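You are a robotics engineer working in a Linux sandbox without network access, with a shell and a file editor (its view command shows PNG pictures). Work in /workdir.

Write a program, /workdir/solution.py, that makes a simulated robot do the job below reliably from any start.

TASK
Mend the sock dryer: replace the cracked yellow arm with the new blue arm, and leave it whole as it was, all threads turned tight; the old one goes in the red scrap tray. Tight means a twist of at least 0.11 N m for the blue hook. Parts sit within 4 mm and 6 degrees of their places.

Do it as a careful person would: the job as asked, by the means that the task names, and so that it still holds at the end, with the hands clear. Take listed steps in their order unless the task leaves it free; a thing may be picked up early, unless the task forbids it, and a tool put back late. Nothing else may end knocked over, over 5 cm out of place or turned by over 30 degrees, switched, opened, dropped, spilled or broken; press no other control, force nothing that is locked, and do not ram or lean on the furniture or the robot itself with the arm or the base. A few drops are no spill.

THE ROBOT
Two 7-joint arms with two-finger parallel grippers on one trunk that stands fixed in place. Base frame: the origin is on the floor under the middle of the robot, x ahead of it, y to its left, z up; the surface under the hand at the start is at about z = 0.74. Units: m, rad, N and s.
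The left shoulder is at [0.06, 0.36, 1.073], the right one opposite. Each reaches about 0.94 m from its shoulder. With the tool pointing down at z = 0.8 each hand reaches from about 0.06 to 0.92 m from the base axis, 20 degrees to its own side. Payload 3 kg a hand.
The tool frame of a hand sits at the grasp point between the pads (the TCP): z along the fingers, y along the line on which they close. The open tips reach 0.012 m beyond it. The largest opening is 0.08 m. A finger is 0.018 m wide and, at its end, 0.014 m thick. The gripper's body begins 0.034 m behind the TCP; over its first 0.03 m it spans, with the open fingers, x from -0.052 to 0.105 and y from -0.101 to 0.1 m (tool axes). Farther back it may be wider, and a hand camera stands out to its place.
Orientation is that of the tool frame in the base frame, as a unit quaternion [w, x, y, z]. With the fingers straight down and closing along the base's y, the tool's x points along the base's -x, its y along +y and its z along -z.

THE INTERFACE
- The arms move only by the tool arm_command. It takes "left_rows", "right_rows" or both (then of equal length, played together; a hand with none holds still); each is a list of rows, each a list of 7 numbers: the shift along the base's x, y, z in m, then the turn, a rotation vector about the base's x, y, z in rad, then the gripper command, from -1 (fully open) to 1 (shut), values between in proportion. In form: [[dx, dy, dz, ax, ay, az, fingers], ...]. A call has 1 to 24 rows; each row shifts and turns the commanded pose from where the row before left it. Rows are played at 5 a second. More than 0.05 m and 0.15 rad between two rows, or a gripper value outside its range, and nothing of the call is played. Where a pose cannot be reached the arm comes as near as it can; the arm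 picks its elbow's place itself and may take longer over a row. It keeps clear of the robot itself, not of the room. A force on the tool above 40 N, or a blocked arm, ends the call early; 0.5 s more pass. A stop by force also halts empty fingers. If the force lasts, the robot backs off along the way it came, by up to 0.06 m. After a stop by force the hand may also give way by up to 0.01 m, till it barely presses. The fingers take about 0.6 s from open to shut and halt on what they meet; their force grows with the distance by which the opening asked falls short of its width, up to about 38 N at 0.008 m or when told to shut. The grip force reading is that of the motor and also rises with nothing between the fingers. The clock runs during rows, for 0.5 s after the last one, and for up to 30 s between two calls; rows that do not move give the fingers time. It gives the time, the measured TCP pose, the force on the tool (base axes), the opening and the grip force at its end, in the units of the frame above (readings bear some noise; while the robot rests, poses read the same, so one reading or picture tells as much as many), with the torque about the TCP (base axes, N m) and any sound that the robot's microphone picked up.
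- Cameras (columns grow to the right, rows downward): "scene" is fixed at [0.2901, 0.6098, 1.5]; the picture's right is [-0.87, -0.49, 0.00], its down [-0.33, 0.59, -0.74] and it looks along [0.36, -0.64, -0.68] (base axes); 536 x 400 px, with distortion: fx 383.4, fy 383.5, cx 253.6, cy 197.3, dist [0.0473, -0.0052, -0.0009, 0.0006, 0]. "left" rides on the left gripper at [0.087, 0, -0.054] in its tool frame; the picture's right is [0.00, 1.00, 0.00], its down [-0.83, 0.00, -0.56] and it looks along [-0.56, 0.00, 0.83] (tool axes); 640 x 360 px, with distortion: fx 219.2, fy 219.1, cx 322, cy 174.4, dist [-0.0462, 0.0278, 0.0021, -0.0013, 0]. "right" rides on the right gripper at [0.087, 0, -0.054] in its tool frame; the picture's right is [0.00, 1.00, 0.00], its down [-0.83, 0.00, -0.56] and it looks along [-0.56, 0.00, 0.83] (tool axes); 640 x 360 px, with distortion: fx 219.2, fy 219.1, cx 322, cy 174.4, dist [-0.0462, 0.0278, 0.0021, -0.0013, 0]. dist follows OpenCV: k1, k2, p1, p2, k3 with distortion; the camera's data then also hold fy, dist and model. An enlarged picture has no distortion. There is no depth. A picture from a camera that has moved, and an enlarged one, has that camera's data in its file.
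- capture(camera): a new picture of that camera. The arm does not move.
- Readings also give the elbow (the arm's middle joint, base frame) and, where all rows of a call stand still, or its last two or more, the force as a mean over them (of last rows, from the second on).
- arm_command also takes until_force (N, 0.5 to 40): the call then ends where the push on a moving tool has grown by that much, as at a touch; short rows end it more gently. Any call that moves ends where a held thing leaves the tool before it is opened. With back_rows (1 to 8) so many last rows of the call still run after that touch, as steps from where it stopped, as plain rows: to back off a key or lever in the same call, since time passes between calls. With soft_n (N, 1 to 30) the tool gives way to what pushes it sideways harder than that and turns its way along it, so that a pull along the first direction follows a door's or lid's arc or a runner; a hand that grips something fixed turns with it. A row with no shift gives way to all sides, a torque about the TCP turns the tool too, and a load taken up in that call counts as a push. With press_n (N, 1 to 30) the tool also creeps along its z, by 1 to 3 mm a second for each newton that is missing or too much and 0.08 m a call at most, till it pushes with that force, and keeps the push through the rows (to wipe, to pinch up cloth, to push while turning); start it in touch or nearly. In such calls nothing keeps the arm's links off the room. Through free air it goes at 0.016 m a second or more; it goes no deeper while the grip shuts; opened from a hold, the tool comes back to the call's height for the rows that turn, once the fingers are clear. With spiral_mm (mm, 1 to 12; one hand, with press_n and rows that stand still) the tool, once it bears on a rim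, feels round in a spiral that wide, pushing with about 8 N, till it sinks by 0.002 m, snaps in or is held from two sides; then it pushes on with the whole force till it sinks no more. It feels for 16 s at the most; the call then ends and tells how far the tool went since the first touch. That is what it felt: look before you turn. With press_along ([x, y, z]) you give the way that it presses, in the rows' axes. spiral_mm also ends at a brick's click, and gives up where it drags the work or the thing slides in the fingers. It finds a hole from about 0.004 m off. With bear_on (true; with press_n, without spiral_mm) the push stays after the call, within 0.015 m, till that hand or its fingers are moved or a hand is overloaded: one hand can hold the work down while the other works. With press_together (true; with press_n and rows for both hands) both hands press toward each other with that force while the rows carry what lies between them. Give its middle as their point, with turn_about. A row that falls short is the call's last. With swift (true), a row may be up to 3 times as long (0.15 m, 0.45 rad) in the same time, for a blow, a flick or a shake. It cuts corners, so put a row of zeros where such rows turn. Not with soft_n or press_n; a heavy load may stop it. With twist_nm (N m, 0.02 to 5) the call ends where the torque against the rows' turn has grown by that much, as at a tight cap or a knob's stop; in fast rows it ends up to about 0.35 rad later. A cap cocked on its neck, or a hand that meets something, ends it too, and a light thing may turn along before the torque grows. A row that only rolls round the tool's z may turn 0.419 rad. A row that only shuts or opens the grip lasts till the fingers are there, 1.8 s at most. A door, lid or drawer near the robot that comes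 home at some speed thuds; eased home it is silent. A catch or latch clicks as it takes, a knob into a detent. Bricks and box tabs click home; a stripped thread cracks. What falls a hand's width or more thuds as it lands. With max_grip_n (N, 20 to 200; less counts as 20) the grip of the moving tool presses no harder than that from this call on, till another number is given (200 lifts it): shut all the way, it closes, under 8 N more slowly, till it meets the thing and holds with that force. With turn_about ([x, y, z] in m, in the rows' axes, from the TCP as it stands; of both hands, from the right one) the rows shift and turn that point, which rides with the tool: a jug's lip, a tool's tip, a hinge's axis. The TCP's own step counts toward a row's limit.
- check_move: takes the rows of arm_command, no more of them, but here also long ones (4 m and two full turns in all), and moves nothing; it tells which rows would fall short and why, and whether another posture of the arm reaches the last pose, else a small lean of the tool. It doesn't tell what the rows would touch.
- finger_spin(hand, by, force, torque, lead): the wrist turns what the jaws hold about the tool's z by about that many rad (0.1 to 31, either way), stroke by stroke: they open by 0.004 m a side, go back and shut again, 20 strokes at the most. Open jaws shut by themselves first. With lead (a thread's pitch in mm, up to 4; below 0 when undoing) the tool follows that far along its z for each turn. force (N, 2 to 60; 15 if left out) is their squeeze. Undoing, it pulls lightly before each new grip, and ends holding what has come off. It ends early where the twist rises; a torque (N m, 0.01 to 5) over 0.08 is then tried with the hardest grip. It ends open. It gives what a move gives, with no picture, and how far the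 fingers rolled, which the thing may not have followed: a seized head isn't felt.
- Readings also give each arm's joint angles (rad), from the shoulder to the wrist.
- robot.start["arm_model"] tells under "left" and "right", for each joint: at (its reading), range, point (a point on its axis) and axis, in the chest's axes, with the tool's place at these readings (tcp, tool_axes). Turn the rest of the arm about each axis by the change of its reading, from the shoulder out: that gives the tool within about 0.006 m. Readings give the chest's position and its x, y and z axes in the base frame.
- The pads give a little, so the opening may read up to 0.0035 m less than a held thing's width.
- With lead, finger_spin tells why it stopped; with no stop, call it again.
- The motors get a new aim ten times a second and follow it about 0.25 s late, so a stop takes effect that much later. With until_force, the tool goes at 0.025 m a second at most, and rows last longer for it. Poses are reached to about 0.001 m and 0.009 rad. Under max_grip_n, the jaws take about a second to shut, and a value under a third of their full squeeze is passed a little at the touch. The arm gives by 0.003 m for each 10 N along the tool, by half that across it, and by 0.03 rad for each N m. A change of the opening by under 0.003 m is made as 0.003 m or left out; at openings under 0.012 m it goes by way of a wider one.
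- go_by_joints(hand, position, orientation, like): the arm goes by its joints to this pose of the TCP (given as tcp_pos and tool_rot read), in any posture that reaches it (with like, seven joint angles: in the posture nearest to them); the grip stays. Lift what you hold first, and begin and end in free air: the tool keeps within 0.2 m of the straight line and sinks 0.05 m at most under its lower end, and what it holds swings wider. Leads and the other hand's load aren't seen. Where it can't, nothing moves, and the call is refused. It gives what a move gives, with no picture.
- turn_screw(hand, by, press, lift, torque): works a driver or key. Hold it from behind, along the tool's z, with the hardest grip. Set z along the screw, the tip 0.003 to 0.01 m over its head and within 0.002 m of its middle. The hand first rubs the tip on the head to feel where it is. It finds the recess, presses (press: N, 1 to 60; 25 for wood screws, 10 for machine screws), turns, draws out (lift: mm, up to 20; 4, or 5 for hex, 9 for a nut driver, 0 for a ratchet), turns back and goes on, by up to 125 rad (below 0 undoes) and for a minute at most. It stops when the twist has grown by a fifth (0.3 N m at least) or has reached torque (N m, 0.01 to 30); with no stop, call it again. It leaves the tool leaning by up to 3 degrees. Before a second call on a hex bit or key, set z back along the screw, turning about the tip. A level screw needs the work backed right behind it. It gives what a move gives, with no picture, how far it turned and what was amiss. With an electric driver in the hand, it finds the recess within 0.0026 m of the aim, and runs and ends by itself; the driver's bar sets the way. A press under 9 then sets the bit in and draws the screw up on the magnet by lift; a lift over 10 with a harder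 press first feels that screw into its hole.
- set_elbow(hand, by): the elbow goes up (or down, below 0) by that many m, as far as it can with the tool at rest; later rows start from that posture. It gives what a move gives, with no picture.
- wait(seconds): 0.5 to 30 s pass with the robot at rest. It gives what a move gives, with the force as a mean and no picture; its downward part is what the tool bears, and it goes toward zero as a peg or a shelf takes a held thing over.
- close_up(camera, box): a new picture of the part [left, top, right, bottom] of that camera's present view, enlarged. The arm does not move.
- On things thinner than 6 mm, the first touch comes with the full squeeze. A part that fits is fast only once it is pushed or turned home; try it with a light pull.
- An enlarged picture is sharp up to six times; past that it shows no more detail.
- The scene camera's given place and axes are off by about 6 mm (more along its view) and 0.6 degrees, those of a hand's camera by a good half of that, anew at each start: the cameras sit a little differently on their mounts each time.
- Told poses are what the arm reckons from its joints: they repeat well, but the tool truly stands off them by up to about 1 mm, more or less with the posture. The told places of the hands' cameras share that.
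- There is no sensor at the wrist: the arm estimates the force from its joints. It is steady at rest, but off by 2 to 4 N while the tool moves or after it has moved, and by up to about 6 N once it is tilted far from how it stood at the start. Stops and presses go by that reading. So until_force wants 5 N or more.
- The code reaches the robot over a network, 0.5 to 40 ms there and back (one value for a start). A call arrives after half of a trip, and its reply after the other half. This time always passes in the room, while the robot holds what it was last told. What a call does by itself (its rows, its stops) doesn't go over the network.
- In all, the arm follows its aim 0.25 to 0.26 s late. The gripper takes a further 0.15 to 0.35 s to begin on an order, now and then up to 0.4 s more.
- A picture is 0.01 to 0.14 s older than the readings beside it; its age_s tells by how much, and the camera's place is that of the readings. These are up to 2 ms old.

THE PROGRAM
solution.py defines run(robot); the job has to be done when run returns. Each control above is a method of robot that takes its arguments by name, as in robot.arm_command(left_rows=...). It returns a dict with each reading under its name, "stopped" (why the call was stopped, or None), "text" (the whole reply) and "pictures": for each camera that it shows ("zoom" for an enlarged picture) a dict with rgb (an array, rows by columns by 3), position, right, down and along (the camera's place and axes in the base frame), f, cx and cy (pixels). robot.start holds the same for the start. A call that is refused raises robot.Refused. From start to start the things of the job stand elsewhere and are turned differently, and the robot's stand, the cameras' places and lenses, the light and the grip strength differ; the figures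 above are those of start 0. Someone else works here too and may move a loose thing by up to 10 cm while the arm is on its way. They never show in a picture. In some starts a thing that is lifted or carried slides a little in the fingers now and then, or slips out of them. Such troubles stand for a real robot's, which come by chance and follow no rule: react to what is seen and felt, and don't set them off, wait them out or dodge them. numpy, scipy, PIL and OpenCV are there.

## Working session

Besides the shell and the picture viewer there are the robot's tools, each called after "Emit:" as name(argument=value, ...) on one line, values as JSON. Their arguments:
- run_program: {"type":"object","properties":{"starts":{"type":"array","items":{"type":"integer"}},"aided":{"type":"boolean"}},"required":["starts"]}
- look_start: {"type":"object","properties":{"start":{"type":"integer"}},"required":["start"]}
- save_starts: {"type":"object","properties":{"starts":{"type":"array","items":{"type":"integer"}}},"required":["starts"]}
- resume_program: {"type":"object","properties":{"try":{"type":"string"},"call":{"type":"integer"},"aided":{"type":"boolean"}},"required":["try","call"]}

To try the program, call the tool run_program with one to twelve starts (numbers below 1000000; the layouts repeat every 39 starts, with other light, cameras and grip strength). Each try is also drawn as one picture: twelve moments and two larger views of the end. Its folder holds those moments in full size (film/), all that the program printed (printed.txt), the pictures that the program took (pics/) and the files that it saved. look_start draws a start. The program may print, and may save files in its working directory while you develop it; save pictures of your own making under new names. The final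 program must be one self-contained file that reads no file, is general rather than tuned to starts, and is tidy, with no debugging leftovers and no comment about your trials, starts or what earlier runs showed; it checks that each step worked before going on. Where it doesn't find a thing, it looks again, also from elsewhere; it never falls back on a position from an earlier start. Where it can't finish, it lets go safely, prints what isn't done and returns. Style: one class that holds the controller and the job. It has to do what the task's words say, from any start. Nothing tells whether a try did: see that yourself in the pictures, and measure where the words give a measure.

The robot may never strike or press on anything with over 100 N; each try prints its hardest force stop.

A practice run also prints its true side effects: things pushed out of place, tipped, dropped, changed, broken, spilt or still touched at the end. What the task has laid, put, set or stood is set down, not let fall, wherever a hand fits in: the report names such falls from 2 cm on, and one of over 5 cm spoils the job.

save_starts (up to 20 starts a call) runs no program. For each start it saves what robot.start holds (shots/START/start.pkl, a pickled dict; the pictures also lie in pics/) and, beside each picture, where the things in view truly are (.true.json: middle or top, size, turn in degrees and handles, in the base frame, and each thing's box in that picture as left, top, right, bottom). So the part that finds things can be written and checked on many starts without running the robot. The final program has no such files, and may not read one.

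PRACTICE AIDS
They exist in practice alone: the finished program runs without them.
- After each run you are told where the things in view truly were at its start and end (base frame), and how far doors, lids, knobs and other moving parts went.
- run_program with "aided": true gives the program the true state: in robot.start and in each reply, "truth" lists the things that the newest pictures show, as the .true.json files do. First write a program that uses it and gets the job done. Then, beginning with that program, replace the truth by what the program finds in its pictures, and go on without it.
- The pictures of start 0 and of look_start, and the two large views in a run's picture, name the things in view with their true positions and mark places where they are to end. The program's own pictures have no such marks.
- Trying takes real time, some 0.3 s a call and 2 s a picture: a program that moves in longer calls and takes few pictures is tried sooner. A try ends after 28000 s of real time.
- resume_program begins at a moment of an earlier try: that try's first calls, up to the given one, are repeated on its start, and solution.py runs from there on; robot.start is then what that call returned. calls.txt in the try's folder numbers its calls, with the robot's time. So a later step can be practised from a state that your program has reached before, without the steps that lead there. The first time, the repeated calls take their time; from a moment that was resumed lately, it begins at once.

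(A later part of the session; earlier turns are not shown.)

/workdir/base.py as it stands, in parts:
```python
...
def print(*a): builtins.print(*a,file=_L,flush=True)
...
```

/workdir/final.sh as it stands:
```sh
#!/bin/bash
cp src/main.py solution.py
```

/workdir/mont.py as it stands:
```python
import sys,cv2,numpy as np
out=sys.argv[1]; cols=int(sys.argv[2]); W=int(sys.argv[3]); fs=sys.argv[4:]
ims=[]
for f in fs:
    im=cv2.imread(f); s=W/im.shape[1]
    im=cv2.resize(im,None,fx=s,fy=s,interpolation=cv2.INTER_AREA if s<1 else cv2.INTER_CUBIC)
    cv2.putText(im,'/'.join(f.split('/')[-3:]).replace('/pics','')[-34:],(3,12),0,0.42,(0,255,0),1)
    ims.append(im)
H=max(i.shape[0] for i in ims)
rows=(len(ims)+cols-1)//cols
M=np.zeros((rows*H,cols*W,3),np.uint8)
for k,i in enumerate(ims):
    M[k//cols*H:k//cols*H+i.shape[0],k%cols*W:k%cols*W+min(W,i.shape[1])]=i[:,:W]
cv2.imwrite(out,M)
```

```bash
cd /workdir && cat dev.sh dev.py | head -150; grep -n "    def " src/main.py | awk -F'def ' '{print $1 $2}' | tr -s ' ' | tr '\n' ' '
```

```text
#!/bin/bash
# usage: dev.sh [DRAW] [extra.py]
{ cat src/main.py; echo; echo "DRAW=${1:-0}"; cat dev.py; [ -n "$2" ] && cat $2; } > solution.py
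python3 -c "import ast;ast.parse(open('solution.py').read())"


# ======== development hooks (never part of the final file) ========
import functools, time, pickle, traceback, warnings; warnings.simplefilter('ignore')
_LOG = open('log.txt', 'w')
_depth = [0]
_J = [None]
def L(*a):
    t = _J[0].now['time'] if _J[0] else 0
    print(f"{t:6.1f} #{_N[0]:<4}" + '  ' * _depth[0], *a, file=_LOG, flush=True)
_N = [0]
def P(T):
    if T is None: return 'None'
    return f"[{T[0,3]*1e3:.1f} {T[1,3]*1e3:.1f} {T[2,3]*1e3:.1f} | {' '.join('%.1f'%v for v in Rotation.from_matrix(T[:3,:3]).as_euler('ZYX',degrees=True))}]"
def F(x):
    if isinstance(x, np.ndarray) and x.shape == (4, 4): return P(x)
    if isinstance(x, np.ndarray): return str(x.round(4)) if x.size < 13 else f'arr{x.shape}'
    if isinstance(x, (float, np.floating)): return f'{x:.4f}'
    if isinstance(x, dict): return 'view'
    if callable(x): return 'f'
    if isinstance(x, (tuple, list)): return '(' + ', '.join(F(v) for v in x) + ')' if len(x) < 7 else f'list{len(x)}'
    return str(x)
def _state(j, hand):
    n = j.now
    return f"tcp {P(j.tool(hand) @ j.DOWN)} F{n[hand+'_contact_force']} M{n[hand+'_moment']} op {n[hand+'_opening']}"
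def _trace(name, state=False, args=True, head=True):
    f = getattr(DryerRepair, name)
    @functools.wraps(f)
    def g(self, *a, **k):
        desc = name + '(' + (', '.join(F(v) for v in a) if args else '') + ')'
        if head: L('>', desc)
        _depth[0] += head
        try: r = f(self, *a, **k)
        except Exception as e:
            _depth[0] -= head; L('!', name, repr(e)); raise
        _depth[0] -= head
        if r is not None or state or not head:
            L('<', name if head else desc, '=', F(r), _state(self, a[0]) if state else '')
        return r
    setattr(DryerRepair, name, g)
for n in 'take_off scrap fit_arm fit_lid fit_hook survey calibrate locate hunt pick_up put_aside put_down line_up find_socket work_in let_down unscrew start_thread screw_on tighten hand_over fetch withdraw rake_out draw_rake'.split(): _trace(n)
for n in 'feel settle turn_hook is_fast regrip let_go twist tip_over turn_over'.split(): _trace(n, state=True, head=False)
for n in 'measure_dryer glance recognise free_place choose_grip plan_stroke is_scrapped is_fitted'.split(): _trace(n, args=False, head=False)
_trace('examine', args=False, head=False)
def _after(name, fn):
    f = getattr(DryerRepair, name)
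    def g(self, *a, **k):
        pre = (dict(self.dryer), dict(self.held))
        r = f(self, *a, **k); fn(self, pre, *a); return r
    setattr(DryerRepair, name, g)
_after('solve_mount', lambda j, pre, h, *a: L('mount', h, P(inv(j.told_mount[h]) @ j.mount[h]), 'dryer', P(j.dryer[h])))
_after('measure_grip', lambda j, pre, h, *a: L('grip change(tool frame)', P(j.held[h][1] @ inv(pre[1][h][1])), 'now', P(j.tool(h) @ j.held[h][1])))
_fit = DryerRepair.fit
_K = [0]
def _fit2(self, models, poses, doubt, reach=0.008):
    x, shares = _fit(self, models, poses, doubt, reach)
    if DRAW in (1, 3):
        for (view, pieces, colour, hiders), pose, sh in zip(models, poses(x), shares):
            im = np.clip(view['rgb'], 0, 255).astype(np.uint8).copy()
            pts, nrm = self.outline(view, pose, pieces, hiders)
            for u in self.pixels(view, apply(pose, pts)):
                cv2.circle(im, tuple(int(v) for v in u * 8), 7, (0, 255, 0), -1, cv2.LINE_AA, 3)
            cv2.putText(im, f'{sh:.2f}', (5, 350), 0, 0.6, (255, 0, 0), 2)
            cv2.imwrite(f'fit_{_N[0]:03d}_{_K[0]:03d}.jpg', im[..., ::-1]); _K[0] += 1
    return x, shares
DryerRepair.fit = _fit2
class _Spy:
    def __init__(s, r): s._r = r; s.start = r.start; s.Refused = r.Refused; s.last = {}
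    def __getattr__(s, n):
        f = getattr(s._r, n)
        def g(**k):
            _N[0] += 1
            try: r = f(**k)
            except s.Refused as e:
                L('REFUSED', n, str(e)[:200]); raise
            if r.get('stopped'): L('STOP', r['stopped'][:90])
            if DRAW > 1 and n == 'arm_command':
                h = 'left' if 'left_rows' in k else 'right'
                L('      .', len(k[h + '_rows']), (np.sum(k[h + '_rows'], 0)[:3] * 1e3).round(1), '->', (np.array(r[h + '_tcp_pos']) * 1e3).round(1), r[h + '_contact_force'], r[h + '_moment'], r[h + '_opening'], h[0], np.round(r[h + '_joint angles'], 2).tolist())
            if DRAW > 1 and n == 'go_by_joints':
                h = k['hand']; L('      . J', np.round(k['position'], 3), '->', (np.array(r[h + '_tcp_pos']) * 1e3).round(1), h[0], np.round(r[h + '_joint angles'], 2).tolist())
            extra = [l for l in r['text'].split('\n') if l and not l.startswith(('left_', 'right_', 'time', 'chest', 'stopped in', 'stops so far', 'right joints', 'left joints'))]
            if extra and n not in ('capture', 'close_up'): L('TEXT', extra)
            if n in ('capture', 'close_up') and r.get('truth'):
                tr = r['truth'] if isinstance(r['truth'], list) else r['truth']['things']
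                for t in tr:
                    if 'centre' not in t: continue
                    key = t['name']; val = (t['centre'], t['yaw'], t.get('tilt'))
                    old = s.last.setdefault(key, [])
                    if val not in (old if key == 'blue arm' else old[-1:]):
                        old.append(val); L('   TRUTH', key, *val)
            return r
        return g
def run(robot):
    t0 = time.process_time()
    j = _J[0] = DryerRepair(_Spy(robot))
    try: j.run()
    except Exception as e:
        L(traceback.format_exc()); print('CRASH', repr(e))
    L('cpu', time.process_time() - t0)
_top = [0, -1]
_bring0 = DryerRepair.bring
def _save(j):
    pickle.dump(dict({k: v for k, v in j.__dict__.items() if k not in ('robot', 'now', 'play')}, _step=_top[1], _start=j.robot.start), open(f'state_{_N[0]}.pkl', 'wb'))
def _bring1(self, *a):
    if _top[0] == 0:
        _top[1] += 1
        if _top[1] < getattr(self, '_first', 0): return
        _save(self)
    _top[0] += 1
    try: return _bring0(self, *a)
    finally: _top[0] -= 1
DryerRepair.bring = _bring1
_locate0 = DryerRepair.locate
def _locate1(self, hand, name):
    if name in self.lost: _save(self)
    return _locate0(self, hand, name)
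DryerRepair.locate = _locate1
_so = DryerRepair.set_opening
def _so2(self, hand, width):
    _so(self, hand, width)
    if width in (0, 0.071): L('closed', self.opening(hand))
DryerRepair.set_opening = _so2
153: __init__(self, robot): 184: tool(self, hand): 188: opening(self, hand): 191: pointing_down(self, place, yaw): 195: azimuth(self, hand, place): 199: stretch(self, hand, pose): 203: roll(self, hand, pose): 208: posture(self, hand, pose): 234: can_reach(self, hand, *poses): 237: play(self, hand, steps, **options): 246: follow(self, hand, poses, **options): 251: line(self, hand, start, goal, step): 268: go(self, hand, goal, step=0.04, **options): 271: move(self, hand, goal, step=0.04, tolerance=0.006): 280: settle(self, hand, goal, point=(0, 0, 0)): 292: swing(self, hand, goal): 306: above(self, hand, pose, height): 313: travel(self, hand, goal): 331: carry(self, hand, goal): 347: feel(self, hand, goal, force=8, step=0.004): 358: set_opening(self, hand, width): 362: check_grip(self, hand): 370: check_move(self, hand): 375: holder(self, name): 378: forget(self, hand): 385: park(self, hand): 390: work_with(self, hand): 394: other(self, hand): 400: told_camera(picture): 404: white_balance(self, picture): 415: view(self, hand, picture): 433: look(self, hand, points=None): 447: camera(self, view): 451: pixels(view, points): 456: mask(view, colour): 473: shadow(self, view, pieces): 483: fingers(opening, margin=0.0012): 487: across(near, far): 495: in_the_way(self, view, pieces=()): 504: outline(self, view, pose, pieces, hiders): 531: sample(image, pixels): 538: edges(self, view, colour, pixels, normals, reach): 557: fit(self, models, poses, doubt, reach=0.008): 578: misfit(x): 596: refine(self, views, pieces, colour, pose, doubt, axes=None, hiders=(), reach=0.008): 600: moved(x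): 608: from_above(self, view, image, height, corner, cells, cell): 615: match(self, view, image, pieces, poses, middle, radius): 642: slot(self, number=0, sag=0.0): 647: sound_arms(self, pieces, sag=ARM_SAG): 651: solids(self, hand, but=()): 662: lookalikes(self, hand, name): 673: is_match(name, share): 677: spot(self, view, name, rests, middle, radius, pieces=None): 696: find_dryer(self, view): 711: find_spare(self, view): 723: note_parts(self, dryer): 727: note(self, view): 745: survey(self): 759: viewpoint(self, hand, place, height, back=0.1, swing=0.0): 771: calibrate(self, hand): 795: solve_mount(self, hand, wide, close): 814: solution(x): 817: poses(x): 828: measure_dryer(self, hand): 838: pieces(self, name): 841: everything(self): 845: centred(self, name, pose): 849: examine(self, hand, name, pose, doubt, axes=None, reach=0.008): 866: glance(self, hand, name, pose): 877: carve(self, views, name, middle): 895: drape(self, name, cloud): 922: upper_side(self, views, pose): 924: light(pose): 931: recognise(self, views, name, middle): 955: hunt(self, hand, name, middle): 966: sightings(self, hand, name): 982: grounded(self, hand, name, pose): 991: locate(self, hand, name): 1002: nearest_hand(self, *poses): 1007: cells(self, points): 1011: relief(self, hand, but=(), doubt=0.0): 1024: gripper(self, opening): 1030: fits(self, tool, opening, relief): 1035: note_table(self, view): 1046: clearance(self, free): 1050: free_place(self, hand, user): 1081: is_handy(self, hand, name, pose, relief): 1088: rest(self, name, in_hand): 1111: best_place(self, hand, name, in_hand, places, relief): 1120: tray_place(self, hand, in_hand): 1128: top_grips(self, name): 1138: other_grips(self, name): 1165: second_grips(self, name, tool, width): 1171: choose_grip(self, name, aim=lambda hand, in_hand: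 in_hand): 1203: pick_up(self, hand, name, grip): 1225: close_on(self, hand, name, pose, grip): 1239: draw_out(self, hand, height): 1246: draw_clear(self, hand): 1262: measure_grip(self, hand, looker=None): 1283: holding(self, hand, pose): 1287: let_go(self, hand): 1294: hover(self, hand, place): 1299: put_down(self, hand, place): 1311: turn_over(self, hand, place): 1319: tip_over(self, hand, place): 1331: put_aside(self, hand, user): 1343: meeting(self, giver, name, first, width, aim): 1358: hand_over(self, giver, aim): 1375: fetch(self, name, aim, user): 1399: fetch_for(self, name, seat): 1401: aim(hand, in_hand): 1407: line_up(self, hand, seat, height): 1409: tool(dryer, lift): 1417: height_over(self, hand, seat): 1420: find_socket(self, hand): 1433: work_in(self, hand): 1454: let_down(self, hand, seat): 1467: clear_cells(self, relief, points): 1477: pushed(self, hand, name, level, pusher, tracks): 1492: contact(disc, radius): 1509: plan_stroke(self, hand, rake, in_hand, name, graze=False): 1540: worth(places): 1565: draw_rake(self, hand, name): 1581: rake_out(self, name): 1596: aim(hand, in_hand): 1616: on_stud(self, hand, pose): 1621: turn_hook(self, hand, angle, rate, **options): 1631: stroke(self, hand, way): 1635: regrip(self, hand, swing): 1649: is_fast(self, hand): 1659: unscrew(self, hand): 1673: start_thread(self, hand): 1683: twist(self, hand, readings): 1691: is_pried(self, hand, by=0.0015): 1695: tighten(self, hand): 1716: screw_on(self, hand): 1735: hub_hand(self): 1738: is_aside(self, hand, name): 1742: is_scrapped(self, hand, name): 1748: seat(self, name): 1752: is_fitted(self, hand, name): 1766: take_off(self, name): 1768: aim(hand, in_hand): 1780: scrap(self, name): 1798: fit_arm(self, name): 1805: fit_lid(self, name): 1812: fit_hook(self, name): 1827: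 bring(self, name, action, is_done): 1842: withdraw(self): 1844: set_down(hand): 1856: run(self): 
```

```bash
cd /workdir && cat > solution.py <<'EOF'
import numpy as np, cv2, json
def run(robot):
    r = robot.capture(camera="left")
    p = r["pictures"]["left"]
    tr = r["truth"] if isinstance(r["truth"], list) else r["truth"]["things"]
    for t in tr:
        if "lid" in t["name"]:
            print(json.dumps(t)); b = t["box"]
    cx, cy = (b[0]+b[2])/2, (b[1]+b[3])/2
    h = max(b[3]-b[1], (b[2]-b[0])*9/16)*0.6
    robot.close_up(camera="left", box=[cx-h*16/9, cy-h, cx+h*16/9, cy+h])
    h *= 0.5
    robot.close_up(camera="left", box=[cx-h*16/9, cy-h, cx+h*16/9, cy+h])
EOF
```

```text
(no output)
```

Emit:
resume_program(try="056_start125", call=231, aided=true)

```text
start 125: the program crashed; ended at 367 s after 1 calls; force stops 0; side effects: none; picture: runs/057_start125/film.png
truly, at the start (base frame, m): blue arm middle [0.68, -0.145, 0.785], turned -90.0 degrees; blue arm middle [0.762, -0.097, 0.785], turned -30.0 degrees; blue arm middle [0.762, -0.003, 0.785], turned 30.0 degrees; blue arm middle [0.68, 0.044, 0.785], turned 90.0 degrees; blue arm middle [0.673, -0.38, 0.797], turned 0.0 degrees; blue arm middle [0.598, -0.097, 0.785], turned -150.0 degrees; hub lid middle [0.68, -0.05, 0.83], turned -90.0 degrees; blue hook middle [0.68, -0.05, 0.882], turned -90.0 degrees; cracked yellow arm middle [0.598, -0.003, 0.785], turned 150.0 degrees; scrap tray top [0.68, 0.29, 0.744], turned -90.0 degrees; red scrap tray middle [0.68, 0.29, 0.755], turned -90.0 degrees
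truly, at the end (base frame, m): blue arm middle [0.68, -0.145, 0.784], turned -90.0 degrees; blue arm middle [0.762, -0.097, 0.784], turned -30.0 degrees; blue arm middle [0.762, -0.003, 0.784], turned 30.0 degrees; blue arm middle [0.68, 0.044, 0.784], turned 90.0 degrees; blue arm middle [0.598, -0.003, 0.785], turned 150.0 degrees; blue arm middle [0.598, -0.097, 0.784], turned -150.0 degrees; hub lid middle [0.528, 0.125, 0.749], turned -128.0 degrees; blue hook middle [0.527, -0.272, 0.783], turned -120.0 degrees; cracked yellow arm middle [0.674, 0.262, 0.749], turned -179.0 degrees; scrap tray top [0.68, 0.289, 0.744], turned -90.0 degrees; red scrap tray middle [0.68, 0.289, 0.755], turned -90.0 degrees
{"name": "hub lid", "centre": [0.528, 0.125, 0.749], "size": [0.08, 0.076, 0.018], "yaw": -128.0, "tilt": 0, "foot_top_z": [0.74, 0.758]}
Traceback (most recent call last):
  File "solution.py", line 8, in run
    print(json.dumps(t)); b = t["box"]
                              ~^^^^^^^
KeyError: 'box'
```

```bash
cd /workdir && cat > solution.py <<'EOF'
import numpy as np, cv2, json
def run(robot):
    r = robot.capture(camera="left")
    p = r["pictures"]["left"]
    d = np.array([0.528, 0.125, 0.749]) - p["position"]
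    z = d @ p["along"]
    cx, cy = p["cx"] + p["f"] * (d @ p["right"]) / z, p["cy"] + p["f"] * (d @ p["down"]) / z
    h = p["f"] * 0.05 / z
    robot.close_up(camera="left", box=[cx-h*16/9, cy-h, cx+h*16/9, cy+h])
    h *= 0.5
    robot.close_up(camera="left", box=[cx-h*16/9, cy-h, cx+h*16/9, cy+h])
EOF
```

```text
(no output)
```

Emit:
resume_program(try="056_start125", call=231, aided=true)

```text
start 125: the program ran to its end; ended at 367 s after 3 calls; force stops 0; side effects: none; picture: runs/058_start125/film.png
truly, at the start (base frame, m): blue arm middle [0.68, -0.145, 0.785], turned -90.0 degrees; blue arm middle [0.762, -0.097, 0.785], turned -30.0 degrees; blue arm middle [0.762, -0.003, 0.785], turned 30.0 degrees; blue arm middle [0.68, 0.044, 0.785], turned 90.0 degrees; blue arm middle [0.673, -0.38, 0.797], turned 0.0 degrees; blue arm middle [0.598, -0.097, 0.785], turned -150.0 degrees; hub lid middle [0.68, -0.05, 0.83], turned -90.0 degrees; blue hook middle [0.68, -0.05, 0.882], turned -90.0 degrees; cracked yellow arm middle [0.598, -0.003, 0.785], turned 150.0 degrees; scrap tray top [0.68, 0.29, 0.744], turned -90.0 degrees; red scrap tray middle [0.68, 0.29, 0.755], turned -90.0 degrees
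truly, at the end (base frame, m): blue arm middle [0.68, -0.145, 0.784], turned -90.0 degrees; blue arm middle [0.762, -0.097, 0.784], turned -30.0 degrees; blue arm middle [0.762, -0.003, 0.784], turned 30.0 degrees; blue arm middle [0.68, 0.044, 0.784], turned 90.0 degrees; blue arm middle [0.598, -0.003, 0.785], turned 150.0 degrees; blue arm middle [0.598, -0.097, 0.784], turned -150.0 degrees; hub lid middle [0.528, 0.125, 0.749], turned -128.0 degrees; blue hook middle [0.527, -0.272, 0.783], turned -120.0 degrees; cracked yellow arm middle [0.674, 0.262, 0.749], turned -179.0 degrees; scrap tray top [0.68, 0.289, 0.744], turned -90.0 degrees; red scrap tray middle [0.68, 0.289, 0.755], turned -90.0 degrees
```

```bash
cd /workdir && ./final.sh; ls runs/058_start125/pics | tail -12; python mont.py m.png 2 800 $(ls runs/058_start125/pics/*zoom.png | tail -2)
```

```text
269_zoom.json
269_zoom.png
270_left.json
270_left.png
271_zoom.json
271_zoom.png
272_zoom.json
272_zoom.png
```

View /workdir/m.png

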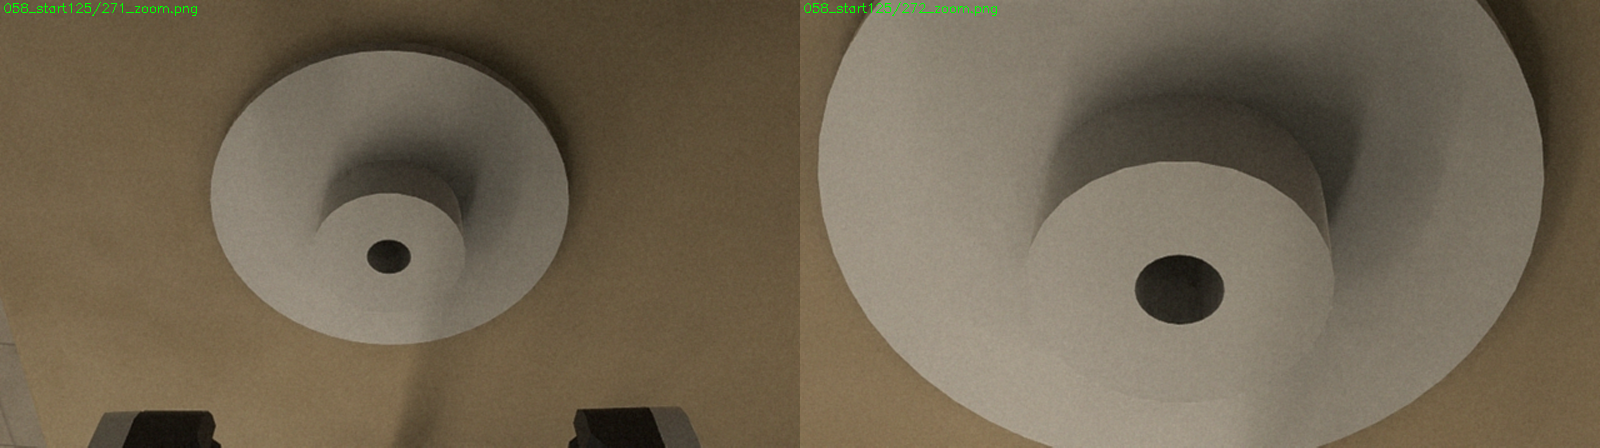

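```bash
cd /workdir
sed -n 1614,1734p src/main.py; grep -l "STOP.*40" runs/*/log.txt; grep -h "STOP" runs/05*/log.txt | sed 's/.*STOP//' | sed 's/[0-9.]\+/N/g' | sort | uniq -c
```

```text
    # ------------------------------------------------------------------ the thread

    def on_stud(self, hand, pose):
        """Whether the lid or the hook, at this pose, is on the hub's stud."""
        place = (inv(self.dryer[hand]) @ pose)[:3, 3]
        return norm(place[:2]) < 0.006 and -0.008 < place[2] < 0.03 and tilt(pose) < 0.3

    def turn_hook(self, hand, angle, rate, **options):
        """Turn the held hook about the stud, rising or sinking with its thread."""
        axis, start = frame(self.dryer[hand][:3, 3]), self.tool(hand)
        turns = np.linspace(0, angle, int(np.ceil(abs(angle) / rate)) + 1)[1:]
        stopped = self.follow(hand, [axis @ frame((0, 0, self.PITCH * turn / (2 * np.pi)), (0, 0, turn))
                                     @ inv(axis) @ start for turn in turns], **options)
        self.undone += self.roll(hand, self.tool(hand)) - self.roll(hand, start)
        self.check_grip(hand)
        return stopped

    def stroke(self, hand, way):
        """The size of the next stroke in this direction: up to a quarter turn past the wrist's middle."""
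        return min(np.pi, np.pi / 2 - way * self.roll(hand, self.tool(hand)))

    def regrip(self, hand, swing):
        """Open wide, swing the hand by this angle and grip the hook on the stud again."""
        self.forget(hand)
        self.set_opening(hand, 0.08)
        lift = self.LID_HEIGHT + self.PITCH * max(self.undone, 0) / (2 * np.pi)
        hook = self.pose["hook"] = frame(apply(self.dryer[hand], (0, 0, lift)), (0, 0, heading(self.pose["hook"])))
        to_axis = np.r_[hook[:2, 3] - self.tool(hand)[:2, 3], 0, 0, 0, 0]
        if self.play(hand, [to_axis, np.zeros(6)] + [np.array([0, 0, 0, 0, 0, swing / 8])] * 8):
            raise RuntimeError("the fingers touched the hook")
        grip = min(self.top_grips("hook"), key=lambda grip: norm((hook @ grip[0] - self.tool(hand))[:3, :3]))
        self.move(hand, hook @ grip[0])
        if not self.close_on(hand, "hook", hook, grip):
            raise RuntimeError("the fingers missed the hook")

    def is_fast(self, hand):
        """Try the held hook with a light pull."""
        before = self.tool(hand)[2, 3]
        self.play(hand, [np.array([0, 0, 0.0015, 0, 0, 0])] * 2)
        self.check_grip(hand)
        if self.tool(hand)[2, 3] - before > 0.0011:
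            return False
        self.play(hand, [np.array([0, 0, -0.0015, 0, 0, 0])] * 2)
        return True

    def unscrew(self, hand):
        """Turn the held hook until it comes off."""
        self.tight = False
        for _ in range(30):
            if self.stroke(hand, 1) > 0.2 and self.turn_hook(hand, self.stroke(hand, 1), 0.14):
                self.let_go(hand)
                raise RuntimeError("the hook could not be turned")
            if not self.is_fast(hand):
                self.draw_out(hand, 0.02)
                self.thread = max(self.thread, self.undone)
                return
            self.regrip(hand, -np.pi)
        raise LookupError("the hook does not come off")

    def start_thread(self, hand):
        """Press the hook lightly on the stud and turn it until the thread holds it."""
        self.undone = self.thread - np.pi / 2
        if self.stroke(hand, -1) < 1.2:
            self.regrip(hand, np.pi)
        self.turn_hook(hand, -self.stroke(hand, -1), 0.14, press_n=4)
        if not self.is_fast(hand):
            self.draw_out(hand, 0.02)
            raise RuntimeError("the hook's thread did not take")

    def twist(self, hand, readings):
        """The torque about the vertical that the resting hand bears, as a mean of so many readings."""
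        total = 0.0
        for _ in range(readings):
            self.play(hand, [np.zeros(6)])
            total += self.now[hand + "_moment"][2]
        return total / readings

    def is_pried(self, hand, by=0.0015):
        """Whether the hook levers the jaws apart, which takes about twice the twist that is asked for."""
        return self.opening(hand) > self.width[hand] + by

    def tighten(self, hand):
        """Creep on until the hook is tight and, if that takes little more, faces as it did; False if it is loose."""
        twists = []
        for step in range(20):
            twists.append(self.twist(hand, 1))
            twist, pried = np.mean(twists[-3:]), self.is_pried(hand)
            ahead = heading(inv(self.dryer[hand] @ self.hook_seat) @ self.everything()["hook"])
            if pried or twist > 0.8 or (step > 1 and twist > 0.5 and not 0.0 < ahead < 0.5):
                twist = self.twist(hand, 4)
                self.forget(hand)
                self.set_opening(hand, 0.03)
                twist -= self.twist(hand, 4)
                self.tight = twist > (0.11 if pried else 0.25)
                print(f"The hook bore a twist of {twist:.2f} N m.")
                self.move(hand, withdrawn(self.tool(hand), 0.05), 0.02)
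                return True
            if step >= 7 and np.mean(twists[-5:]) < 0.2 and not self.is_pried(hand, 0.0003):
                break
            self.turn_hook(hand, -0.035, 0.02)
        return False

    def screw_on(self, hand):
        """Turn the held hook down its thread until it is tight, and let it go."""
        for _ in range(40):
            if self.stroke(hand, -1) < 0.2:
                self.regrip(hand, np.pi)
            swift = min(self.undone - 1.2 * np.pi, self.stroke(hand, -1))
            if swift > 0.1:
                stopped = self.turn_hook(hand, -swift, 0.14, twist_nm=0.5)
            else:
                stopped = self.turn_hook(hand, -self.stroke(hand, -1), 0.07, twist_nm=0.3)
            if (stopped or self.is_pried(hand) or self.now[hand + "_moment"][2] > 0.45) and self.tighten(hand):
                return
            if self.undone < -4 * np.pi:
                break
        self.let_go(hand)
        raise RuntimeError("the hook does not come tight")

    # ------------------------------------------------------------------ the job

runs/028_start11/log.txt
runs/040_start15/log.txt
runs/045_start12/log.txt
runs/045_start20/log.txt
runs/045_start7/log.txt
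runs/047_start35/log.txt
runs/053_start107/log.txt
      2  stopped in row N (left hand): it sank and bears again, or is held from two sides; the comm
     43  stopped in row N (left hand): the force on the tool changed by as much as was asked; the 
     41  stopped in row N (left hand): the force on the tool changed by as much as was asked; the c
      2  stopped in row N (left hand): the held thing left the tool; the commanded pose is now the
      1  stopped in row N (left hand): the held thing left the tool; the commanded pose is now the 
      3  stopped in row N (left hand): the torque grew by the amount asked; the commanded pose is 
      3  stopped in row N (left hand): the torque grew by the amount asked; the commanded pose is n
     47  stopped in row N (right hand): the force on the tool changed by as much as was asked; the
     69  stopped in row N (right hand): the force on the tool changed by as much as was asked; the 
      1  stopped in row N (right hand): the force on the tool passed its limit at N N (the reading
      2  stopped in row N (right hand): the held thing left the tool; the commanded pose is now th
      1  stopped in row N (right hand): the held thing left the tool; the commanded pose is now the
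     10  stopped in row N (right hand): the torque grew by the amount asked; the commanded pose is
      3  stopped in row N (right hand): the torque grew by the amount asked; the commanded pose is 
```

```bash
cd /workdir && sed -n 268,398p src/main.py; sed -n 1203,1310p src/main.py
```

```text
    def go(self, hand, goal, step=0.04, **options):
        return self.follow(hand, self.line(hand, self.tool(hand), goal, step), **options)

    def move(self, hand, goal, step=0.04, tolerance=0.006):
        """Move through free air; anything that stops the arm is a fault."""
        for _ in range(3):
            self.go(hand, goal, step)
            self.check_move(hand)
            if norm(self.tool(hand)[:3, 3] - goal[:3, 3]) < tolerance:
                return
        raise RuntimeError(f"the {hand} hand cannot reach {goal[:3, 3].round(3)}")

    def settle(self, hand, goal, point=(0, 0, 0)):
        """Move, then correct until the given point of the tool is right to a fraction of a mm."""
        self.move(hand, goal)
        for _ in range(5):
            tool = self.tool(hand)
            turn = rotvec(goal @ inv(tool))
            miss = apply(goal, point) - apply(tool, point)
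            if norm(miss) < 0.0004 and norm(turn) < 0.01:
                break
            self.play(hand, [0.6 * np.r_[goal[:3, 3] - tool[:3, 3], turn] if norm(turn) >= 0.01
                             else 0.6 * np.r_[miss, 0, 0, 0]])

    def swing(self, hand, goal):
        """Cross over by the joints, so that the arm's posture cannot drift; False if that cannot be done."""
        posture = self.posture(hand, goal)
        if posture is None:
            return False
        x, y, z, w = Rotation.from_matrix(goal[:3, :3]).as_quat().tolist()
        try:
            self.now = self.robot.go_by_joints(hand=hand, position=goal[:3, 3].tolist(),
                                               orientation=[w, x, y, z], like=posture.tolist())
        except self.robot.Refused:
            return False
        self.check_move(hand)
        return True

    def above(self, hand, pose, height):
        """The pose brought up to this height over the table, and drawn in if it is then out of reach."""
        pose = raised(pose, max(0.0, self.table + height - pose[2, 3]))
        inward = frame(turn=(0, 0, self.azimuth(hand, pose[:3, 3])))[:3, 0] * -0.012
        choices = (frame(k * inward) @ pose for k in range(6))
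        return next((choice for choice in choices if self.can_reach(hand, choice)), pose)

    def travel(self, hand, goal):
        """Rise to a height that clears everything, cross over and come down to the goal."""
        if hand in self.held:
            return self.carry(hand, goal)
        start = self.tool(hand)
        way, turn = norm(goal[:2, 3] - start[:2, 3]), norm(rotvec(goal @ inv(start)))
        far = (way > 0.15 or turn > 1.5 or abs(self.roll(hand, goal) - self.roll(hand, start)) > 1.5
               or abs(self.now[hand + "_joint angles"][2]) > 0.7)
        height = 0.25 if far else 0.21
        if way > 0.01 or turn > 0.1:
            if start[2, 3] < self.table + height - 0.005:
                self.move(hand, self.above(hand, start, height), tolerance=0.03)
            over = self.above(hand, goal, height)
            if not (far and self.swing(hand, over)):
                self.move(hand, over, tolerance=0.03)
        if norm(self.tool(hand) - goal) > 0.02 or norm(self.tool(hand)[:3, 3] - goal[:3, 3]) > 0.003:
            self.move(hand, goal)

    def carry(self, hand, goal):
        """Bring the held thing to the goal at an easy pace, no higher than is needed to clear what lies between."""
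        name, in_hand = self.held[hand]
        points = np.vstack([self.gripper(self.width[hand]), apply(in_hand, filling(self.pieces(name)))])
        relief = cv2.dilate(self.relief(hand, doubt=0.1), np.ones((7, 7)))
        path = [self.tool(hand)] + self.line(hand, self.tool(hand), goal, 0.016)
        needs = np.array([(self.sample(relief, self.cells(placed)) - placed[:, 2]).max() + self.CLEARANCE
                          for placed in (apply(pose, points) for pose in path)])
        rows = np.arange(len(path))
        lifts = np.maximum((needs - 0.014 * np.abs(rows[:, None] - rows)).max(1), 0)
        path = [raised(pose, lift) for pose, lift in zip(path, lifts)]
        if len(path) > 2:
            self.follow(hand, self.line(hand, self.tool(hand), path[0], 0.02) + path)
            self.check_move(hand)
        self.move(hand, goal, 0.02)

    def feel(self, hand, goal, force=8, step=0.004):
        """Go slowly toward the goal until something bears; returns the distance left."""
        left = np.inf
        for _ in range(3):
            stopped = self.go(hand, goal, step, until_force=force)
            self.check_grip(hand)
            before, left = left, norm(self.tool(hand)[:3, 3] - goal[:3, 3])
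            if not stopped or before - left < 0.0007:
                break
        return left

    def set_opening(self, hand, width):
        self.jaws[hand] = float(np.clip(1 - width / 0.04, -1, 1))
        self.play(hand, [np.zeros(6)] * 3)

    def check_grip(self, hand):
        """Raise an error if the thing that the hand should hold has left it."""
        gone = "left the tool" in (self.now["stopped"] or "")
        if hand in self.held and (gone or self.opening(hand) < 0.5 * self.width[hand]):
            name = self.forget(hand)
            self.lost.add(name)
            raise RuntimeError(f"the {name} slipped out of the {hand} hand")

    def check_move(self, hand):
        self.check_grip(hand)
        if self.now["stopped"]:
            raise RuntimeError(f"the {hand} arm was stopped: {self.now['stopped']}")

    def holder(self, name):
        return next((hand for hand in self.held if self.held[hand][0] == name), None)

    def forget(self, hand):
        """Note that the hand no longer holds its thing; returns the thing's name."""
        name, in_hand = self.held.pop(hand)
        if not self.holder(name):
            self.pose[name] = self.tool(hand) @ in_hand
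        return name

    def park(self, hand):
        home = self.pointing_down(np.r_[self.shoulder[hand][:2] + (0.27, 0), self.table + 0.33], 0)
        if norm(self.tool(hand) - home) > 0.03:
            self.travel(hand, home)

    def work_with(self, hand):
        """Take the other hand out of this one's way."""
        self.park(self.other(hand))

    def other(self, hand):
        return "left" if hand == "right" else "right"

    # ------------------------------------------------------------------ pictures

    def pick_up(self, hand, name, grip):
        """Close the hand on a thing, after a last look at it from close by."""
        offset, width = grip
        pose = self.everything()[name]
        self.set_opening(hand, width + self.PLAY)
        self.travel(hand, withdrawn(pose @ offset, 0.055))
        if name == "lid" and self.on_stud(hand, pose):
            pose = frame(self.dryer[hand][:3, 3], pose[:3, :3])
        else:
            turn = 1e-4 if name == "lid" else 0.08
            seen, share = self.examine(hand, name, pose, (0.004, 0.004, 0.0007, 0.005, 0.005, turn))
            if self.is_match(name, share) and norm(apply(seen - pose, middle_of(self.pieces(name)))) < 0.015:
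                pose = seen
            elif not (name.endswith("arm") and 0.2 < share < 0.55):    # from close by, an arm's sides mirror the table
                raise RuntimeError(f"the {name} is not where it was")
        tips = apply(pose @ offset, self.gripper(width))[:, 2].min()
        tool = raised(pose @ offset, max(0.0, self.table + 0.0025 - tips))
        self.settle(hand, withdrawn(tool, 0.03))
        if self.feel(hand, tool) > 0.004 or not self.close_on(hand, name, pose, grip):
            self.move(hand, withdrawn(self.tool(hand), 0.055), 0.02)
            raise RuntimeError(f"the fingers missed the {name}")

    def close_on(self, hand, name, pose, grip):
        """Shut the fingers, which centre the thing between them; False if they do not hold it."""
        offset, width = grip
        self.set_opening(hand, width + 0.005)
        self.set_opening(hand, 0.071 if width > 0.071 else 0)    # a hard chord grip would shoot the lid out
        if abs(self.opening(hand) - (width - 0.001)) > 0.004:
            self.set_opening(hand, width + self.PLAY)
            return False
        miss = inv(self.tool(hand)) @ pose @ offset
        self.held[hand] = (name, frame(miss[:3, 3] * (1, 0, 1), rotvec(miss) * (0, 1, 0)) @ inv(offset))
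        self.width[hand] = self.opening(hand)
        self.pose.pop(name, None)
        return True

    def draw_out(self, hand, height):
        """Lift the held thing straight off whatever it sits in or lies on."""
        if self.feel(hand, raised(self.tool(hand), height), 15) > 0.005:
            name = self.held[hand][0]
            self.let_go(hand)
            raise RuntimeError(f"the {name} does not come free")

    def draw_clear(self, hand):
        """Lift a thing just off the table, after sliding it out if it lies partly beneath the dryer's arms."""
        name, in_hand = self.held[hand]
        tool, relief = raised(self.tool(hand), 0.002), self.relief(hand)
        roof = cv2.dilate(relief, np.ones((3, 3))) > self.table + 0.06
        points = apply(tool @ in_hand, filling(self.pieces(name)))
        outward = np.arctan2(*(points.mean(0) - self.dryer[hand][:3, 3])[1::-1])
        for shift in sorted(lattice((0, 0.15), (-0.06, 0.06), (0, 0)), key=lambda row: norm(row * (1, 2, 0))):
            shift = frame(apply(frame(turn=(0, 0, outward)), shift))
            if (not self.sample(roof, self.cells(apply(shift, points))).any()
                    and self.fits(shift @ tool, self.width[hand], relief)):
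                if shift[:3, 3].any():
                    self.feel(hand, shift @ tool)
                break
        self.draw_out(hand, 0.015)

    def measure_grip(self, hand, looker=None):
        """See how the held thing sits between the fingers, in which it may have slid or swung."""
        tool, looker = self.tool(hand), looker or hand
        doubt = (0.003, 0.0005, 0.004, 0.005, 0.05, 0.005)
        for _ in range(4):
            name, in_hand = self.held[hand]
            pose, share = self.examine(looker, name, tool @ in_hand, doubt, tool)
            if share < 0.7:
                colour, pieces, _ = self.THINGS[name]
                view, others = self.look(looker), self.lookalikes(looker, name)
                fits = [self.refine([view], pieces, colour, tool @ frame((0, 0, slide), (0, swing, 0)) @ in_hand,
                                    (0.005, 0.002, 0.005, 0.15, 0.15, 0.15), tool, others)
                        for slide in (0, 0.008) for swing in np.linspace(-0.8, 0.8, 9)]
                other, better = self.examine(looker, name, max(fits, key=lambda fit: fit[1])[0], doubt, tool)
                if better > share + 0.08:
                    pose, share = other, better
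            if self.is_match(name, share):
                self.held[hand] = (name, inv(tool) @ pose)
            if norm(rotvec(self.held[hand][1] @ inv(in_hand))) < 0.025:
                return

    def holding(self, hand, pose):
        """The tool pose that puts the held thing at this pose."""
        return pose @ inv(self.held[hand][1])

    def let_go(self, hand):
        """Open the hand and take it back along its fingers."""
        self.check_grip(hand)
        self.forget(hand)
        self.set_opening(hand, self.width[hand] + 0.016)
        self.move(hand, withdrawn(self.tool(hand), 0.05), 0.02)

    def hover(self, hand, place):
        """Bring the held thing over the place where it is to be set down."""
        self.carry(hand, self.holding(hand, raised(place @ self.rest(*self.held[hand])[0], 0.06)))
        self.measure_grip(hand)

    def put_down(self, hand, place):
        """Lower the held thing until it bears at this place, and leave it there."""
        name, in_hand = self.held[hand]
        first, last = (place @ pose for pose in self.rest(name, in_hand))
        self.carry(hand, self.holding(hand, raised(first, 0.035)))
        if not 0.001 < self.feel(hand, self.holding(hand, raised(first, -0.008)), 5) < 0.022:
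            raise RuntimeError(f"the {name} does not bear where it should")
        if np.allclose(first, last):
            return self.let_go(hand)
        (self.turn_over if name == "lid" else self.tip_over)(hand, place)
        self.pose[name] = last
```

```bash
cd /workdir && for r in 040_start15 045_start12 045_start20 045_start7 047_start35 053_start107; do echo "== $r"; grep -B4 -A4 "passed its limit" runs/$r/log.txt | cut -c1-210; done
```

```text
== 040_start15
 905.5 #562            > pick_up(left, old arm, ([45.0 7.0 -6.0 | -180.0 0.0 -90.0], 0.0120))
 910.8 #566              < examine() = ([458.4 192.7 742.9 | -59.7 -0.0 90.0], 0.6786) 
 915.1 #572              < settle(left, [486.3 156.9 779.9 | 120.3 0.0 180.0]) = None tcp [486.0 156.6 780.0 | -59.7 0.0 0.3] F[-2.3, -2.4, -1.4] M[0.41, -0.26, 0.14] op 0.034
 917.6 #573              < feel(left, [486.3 156.9 749.9 | 120.3 0.0 180.0]) = 0.0021 tcp [486.4 157.3 752.0 | -59.7 -0.2 -0.0] F[-2.0, -1.1, 3.5] M[0.34, 0.08, 0.1] op 0.0337
 917.6 #574              STOP stopped in row 1 (left hand): the force on the tool passed its limit at 40 N (the readings
 920.1 #575              closed 0.0109
 921.9 #576            < feel(left, [486.3 157.2 767.0 | 120.3 0.1 179.9], 15) = 0.0005 tcp [486.5 157.1 767.5 | -59.7 -0.1 0.1] F[-0.5, -1.3, -0.6] M[0.32, -0.08, -0.1] op 0.0109
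 921.9 #576          < fetch = left 
 926.3 #579          < examine() = ([601.5 154.6 808.4 | 0.1 -1.6 89.9], 0.7188) 
== 045_start12
 568.4 #361      < regrip(right, 3.1416) = None tcp [720.5 -145.2 917.5 | 150.6 -0.2 0.4] F[-0.4, -1.7, -1.4] M[-0.13, 0.11, -0.11] op 0.0078
 573.5 #362      < turn_hook(right, -3.0989, 0.1400) = None tcp [739.8 -155.1 916.7 | -26.8 -0.2 0.3] F[-5.2, -2.0, 1.6] M[0.27, -0.28, -0.05] op 0.0081
 582.1 #367      closed 0.0078
 582.1 #367      < regrip(right, 3.1416) = None tcp [740.4 -155.6 917.1 | 152.7 -0.4 -0.0] F[0.0, -1.0, 0.7] M[-0.28, 0.07, -0.14] op 0.0078
 582.1 #368      STOP stopped in row 23 (right hand): the force on the tool passed its limit at 40 N (the readin
 588.8 #368      < turn_hook(right, -3.1416, 0.1400) = stopped in row 23 (right hand): the force on the tool passed its limit at 40 N (the readings are from after the stop); the commanded pose is now the measur
 588.8 #368      > tighten(right)
 589.6 #369        < twist(right, 1) = -0.0900 tcp [719.5 -145.8 915.4 | -23.2 -0.1 0.2] F[-1.4, -1.5, 2.0] M[0.13, -0.12, -0.09] op 0.0081
 590.5 #370        < turn_hook(right, -0.0350, 0.0200) = None tcp [719.6 -145.4 915.3 | -25.2 -0.1 0.1] F[-0.7, -1.5, 1.6] M[0.18, -0.04, -0.05] op 0.0081
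 591.2 #371        < twist(right, 1) = -0.0500 tcp [719.6 -145.4 915.3 | -25.2 -0.1 0.1] F[-0.4, -0.9, 1.6] M[0.17, -0.03, -0.05] op 0.0081
== 045_start20
 938.7 #610          > pick_up(left, old arm, ([45.0 7.0 -6.0 | -180.0 0.0 -90.0], 0.0120))
 946.0 #614            < examine() = ([588.8 187.1 743.1 | -149.9 -0.1 90.0], 0.7137) 
 946.7 #615            < settle(left, [552.9 159.4 780.2 | 30.1 0.1 180.0]) = None tcp [552.7 159.3 780.2 | -150.1 -0.1 -0.1] F[0.8, -0.8, 3.7] M[-0.03, 0.08, 0.05] op 0.0336
 949.2 #616            < feel(left, [552.9 159.3 750.2 | 30.1 0.1 180.0]) = 0.0021 tcp [552.8 159.2 752.3 | -149.6 -0.1 -0.0] F[-0.8, 0.3, 7.6] M[-0.19, 0.05, 0.14] op 0.0336
 949.2 #617            STOP stopped in row 1 (left hand): the force on the tool passed its limit at 40 N (the readings
 951.8 #618            closed 0.0105
 953.5 #619          < feel(left, [552.9 159.1 767.4 | 30.4 0.1 -180.0], 15) = 0.0007 tcp [552.6 159.5 766.9 | -149.6 -0.1 -0.0] F[-1.3, -0.3, 1.3] M[-0.1, -0.11, -0.03] op 0.0105
 953.5 #619          > hand_over(left, f)
 953.5 #620               TRUTH cracked yellow arm [0.538, 0.117, 0.76] -150.0 90
--
1015.6 #667          > pick_up(left, old arm, ([45.0 7.0 -6.0 | -180.0 0.0 -90.0], 0.0120))
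1022.9 #671            < examine() = ([588.6 186.4 742.9 | -149.7 0.1 89.9], 0.7449) 
1027.2 #677            < settle(left, [552.7 158.4 779.8 | 30.3 -0.1 -179.9]) = None tcp [552.6 158.5 779.4 | -149.9 -0.2 -0.3] F[0.6, 0.3, 1.2] M[-0.1, 0.11, 0.01] op 0.0336
1029.7 #678            < feel(left, [552.7 158.5 749.8 | 30.3 -0.1 -179.9]) = 0.0025 tcp [553.1 158.3 752.3 | -149.9 0.4 -0.0] F[1.2, -0.3, 6.5] M[-0.1, 0.27, 0.06] op 0.0336
1029.7 #679            STOP stopped in row 1 (left hand): the force on the tool passed its limit at 40 N (the readings
1032.5 #680            closed 0.0107
1034.2 #681          < feel(left, [553.3 158.3 767.4 | 30.5 -0.3 -179.8], 15) = 0.0003 tcp [553.0 158.4 767.3 | -149.6 0.3 -0.2] F[1.2, 0.5, 2.8] M[-0.19, 0.26, -0.02] op 0.0107
1034.2 #681          > hand_over(left, f)
1034.2 #682               TRUTH cracked yellow arm [0.539, 0.116, 0.76] -150.0 90
--
1063.1 #701            < examine() = ([590.0 186.8 743.2 | -150.1 0.0 89.7], 0.6613) 
1067.5 #707            < settle(left, [554.0 159.0 780.2 | 29.9 -0.0 -179.7]) = None tcp [554.5 158.9 780.2 | -150.2 0.1 -0.2] F[-1.5, -0.5, 2.3] M[-0.12, -0.05, -0.02] op 0.0336
1067.5 #708            STOP stopped in row 10 (left hand): the force on the tool changed by as much as was asked; the 
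1070.9 #709            < feel(left, [554.0 159.1 750.2 | 29.9 -0.0 -179.7]) = 0.0022 tcp [553.4 159.2 752.3 | -150.2 0.0 0.0] F[-1.2, 1.8, 7.8] M[-0.3, 0.03, -0.01] op 0.0334
1070.9 #710            STOP stopped in row 1 (left hand): the force on the tool passed its limit at 40 N (the readings
1073.5 #711            closed 0.0107
1075.2 #712          < feel(left, [553.9 158.7 767.3 | 30.1 0.1 -179.9], 15) = 0.0006 tcp [553.7 158.5 767.8 | -149.9 0.1 -0.2] F[1.8, -1.2, 1.0] M[0.0, 0.17, 0.03] op 0.0107
1075.2 #712          > hand_over(left, f)
1075.2 #713               TRUTH cracked yellow arm [0.539, 0.116, 0.76] -150.0 90
== 045_start7
  31.2 #28       > pick_up(left, hook, ([11.0 0.0 75.0 | -0.0 0.0 180.0], 0.0080))
  35.4 #31         < examine() = ([680.2 50.3 838.2 | 90.3 -0.2 -0.1], 0.9209) 
  39.6 #37         < settle(left, [680.1 61.0 943.2 | 90.3 -0.2 179.9]) = None tcp [680.4 61.2 943.4 | -89.7 -0.2 -0.1] F[-0.6, -0.6, 0.1] M[0.23, -0.14, 0.09] op 0.0299
  42.1 #38         < feel(left, [680.1 61.1 913.2 | 90.3 -0.2 179.9]) = 0.0009 tcp [679.9 60.6 912.5 | -89.7 0.2 0.2] F[-0.3, -0.8, 2.5] M[0.27, -0.07, 0.07] op 0.0299
  43.6 #40         STOP stopped in row 1 (left hand): the force on the tool passed its limit at 40 N (the readings
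  44.6 #40         closed 0.008
  44.6 #40     < fetch = left 
  44.6 #40     > unscrew(left)
  48.0 #41       < turn_hook(left, 1.9010, 0.1400) = None tcp [670.2 47.0 912.3 | 19.3 0.2 0.4] F[0.9, 0.9, 0.7] M[0.11, 0.11, 0.11] op 0.008
== 047_start35
 545.4 #327          > pick_up(right, hook, ([-11.0 0.0 75.0 | 180.0 0.0 180.0], 0.0080))
 551.0 #331            < examine() = ([612.0 -93.5 739.9 | 92.0 0.0 0.1], 0.8492) 
 554.9 #336            < settle(right, [612.5 -104.4 844.9 | -88.0 -0.0 179.9]) = None tcp [612.5 -104.1 845.1 | 91.9 -0.2 -0.0] F[1.5, 1.1, -0.4] M[-0.09, -0.06, 0.0] op 0.0301
 557.5 #337            < feel(right, [612.4 -104.4 814.9 | -88.0 -0.0 179.9]) = 0.0003 tcp [612.6 -104.2 815.1 | 91.9 -0.2 -0.0] F[0.1, 1.5, 0.0] M[-0.12, -0.12, 0.0] op 0.0301
 559.0 #339            STOP stopped in row 1 (right hand): the force on the tool passed its limit at 40 N (the reading
 560.0 #339            closed 0.0077
 563.3 #340          < feel(right, [612.4 -104.7 860.4 | -88.1 0.2 -180.0], 15) = 0.0004 tcp [612.5 -104.8 860.8 | 91.9 -0.2 -0.0] F[1.1, 1.2, -1.5] M[-0.2, -0.06, 0.01] op 0.0074
 563.3 #340        < fetch = right 
 563.3 #340        > draw_rake(right, lid)
== 053_start107
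  56.6 #46       closed 0.0077
  56.6 #46       < regrip(right, -3.1416) = None tcp [690.4 -54.2 914.5 | -18.8 -0.1 0.4] F[-3.0, -2.1, -0.6] M[0.21, -0.26, 0.02] op 0.0077
  61.7 #47       < turn_hook(right, 3.1352, 0.1400) = None tcp [670.8 -47.3 914.7 | 160.9 -0.2 0.0] F[0.0, 1.6, -1.6] M[-0.51, 0.16, 0.17] op 0.0077
  63.5 #49       < is_fast(right) = True tcp [670.8 -47.3 914.7 | 160.8 -0.2 0.0] F[0.4, 3.0, -1.6] M[-0.49, 0.23, 0.18] op 0.0077
  70.8 #54       STOP stopped in row 1 (right hand): the force on the tool passed its limit at 40 N (the reading
  71.7 #54       closed 0.0079
  71.7 #54       < regrip(right, -3.1416) = None tcp [670.6 -47.4 914.4 | -19.1 0.4 0.2] F[0.1, 0.0, -1.6] M[-0.05, 0.08, 0.01] op 0.0079
  76.8 #55       < turn_hook(right, 3.1416, 0.1400) = None tcp [690.7 -54.4 914.9 | 161.4 0.5 0.5] F[-1.7, -1.2, 0.6] M[0.27, -0.13, 0.03] op 0.0079
  78.7 #57       < is_fast(right) = True tcp [690.7 -54.4 914.9 | 161.2 0.5 0.5] F[-2.5, -1.7, -0.2] M[0.29, -0.18, 0.02] op 0.0079
```

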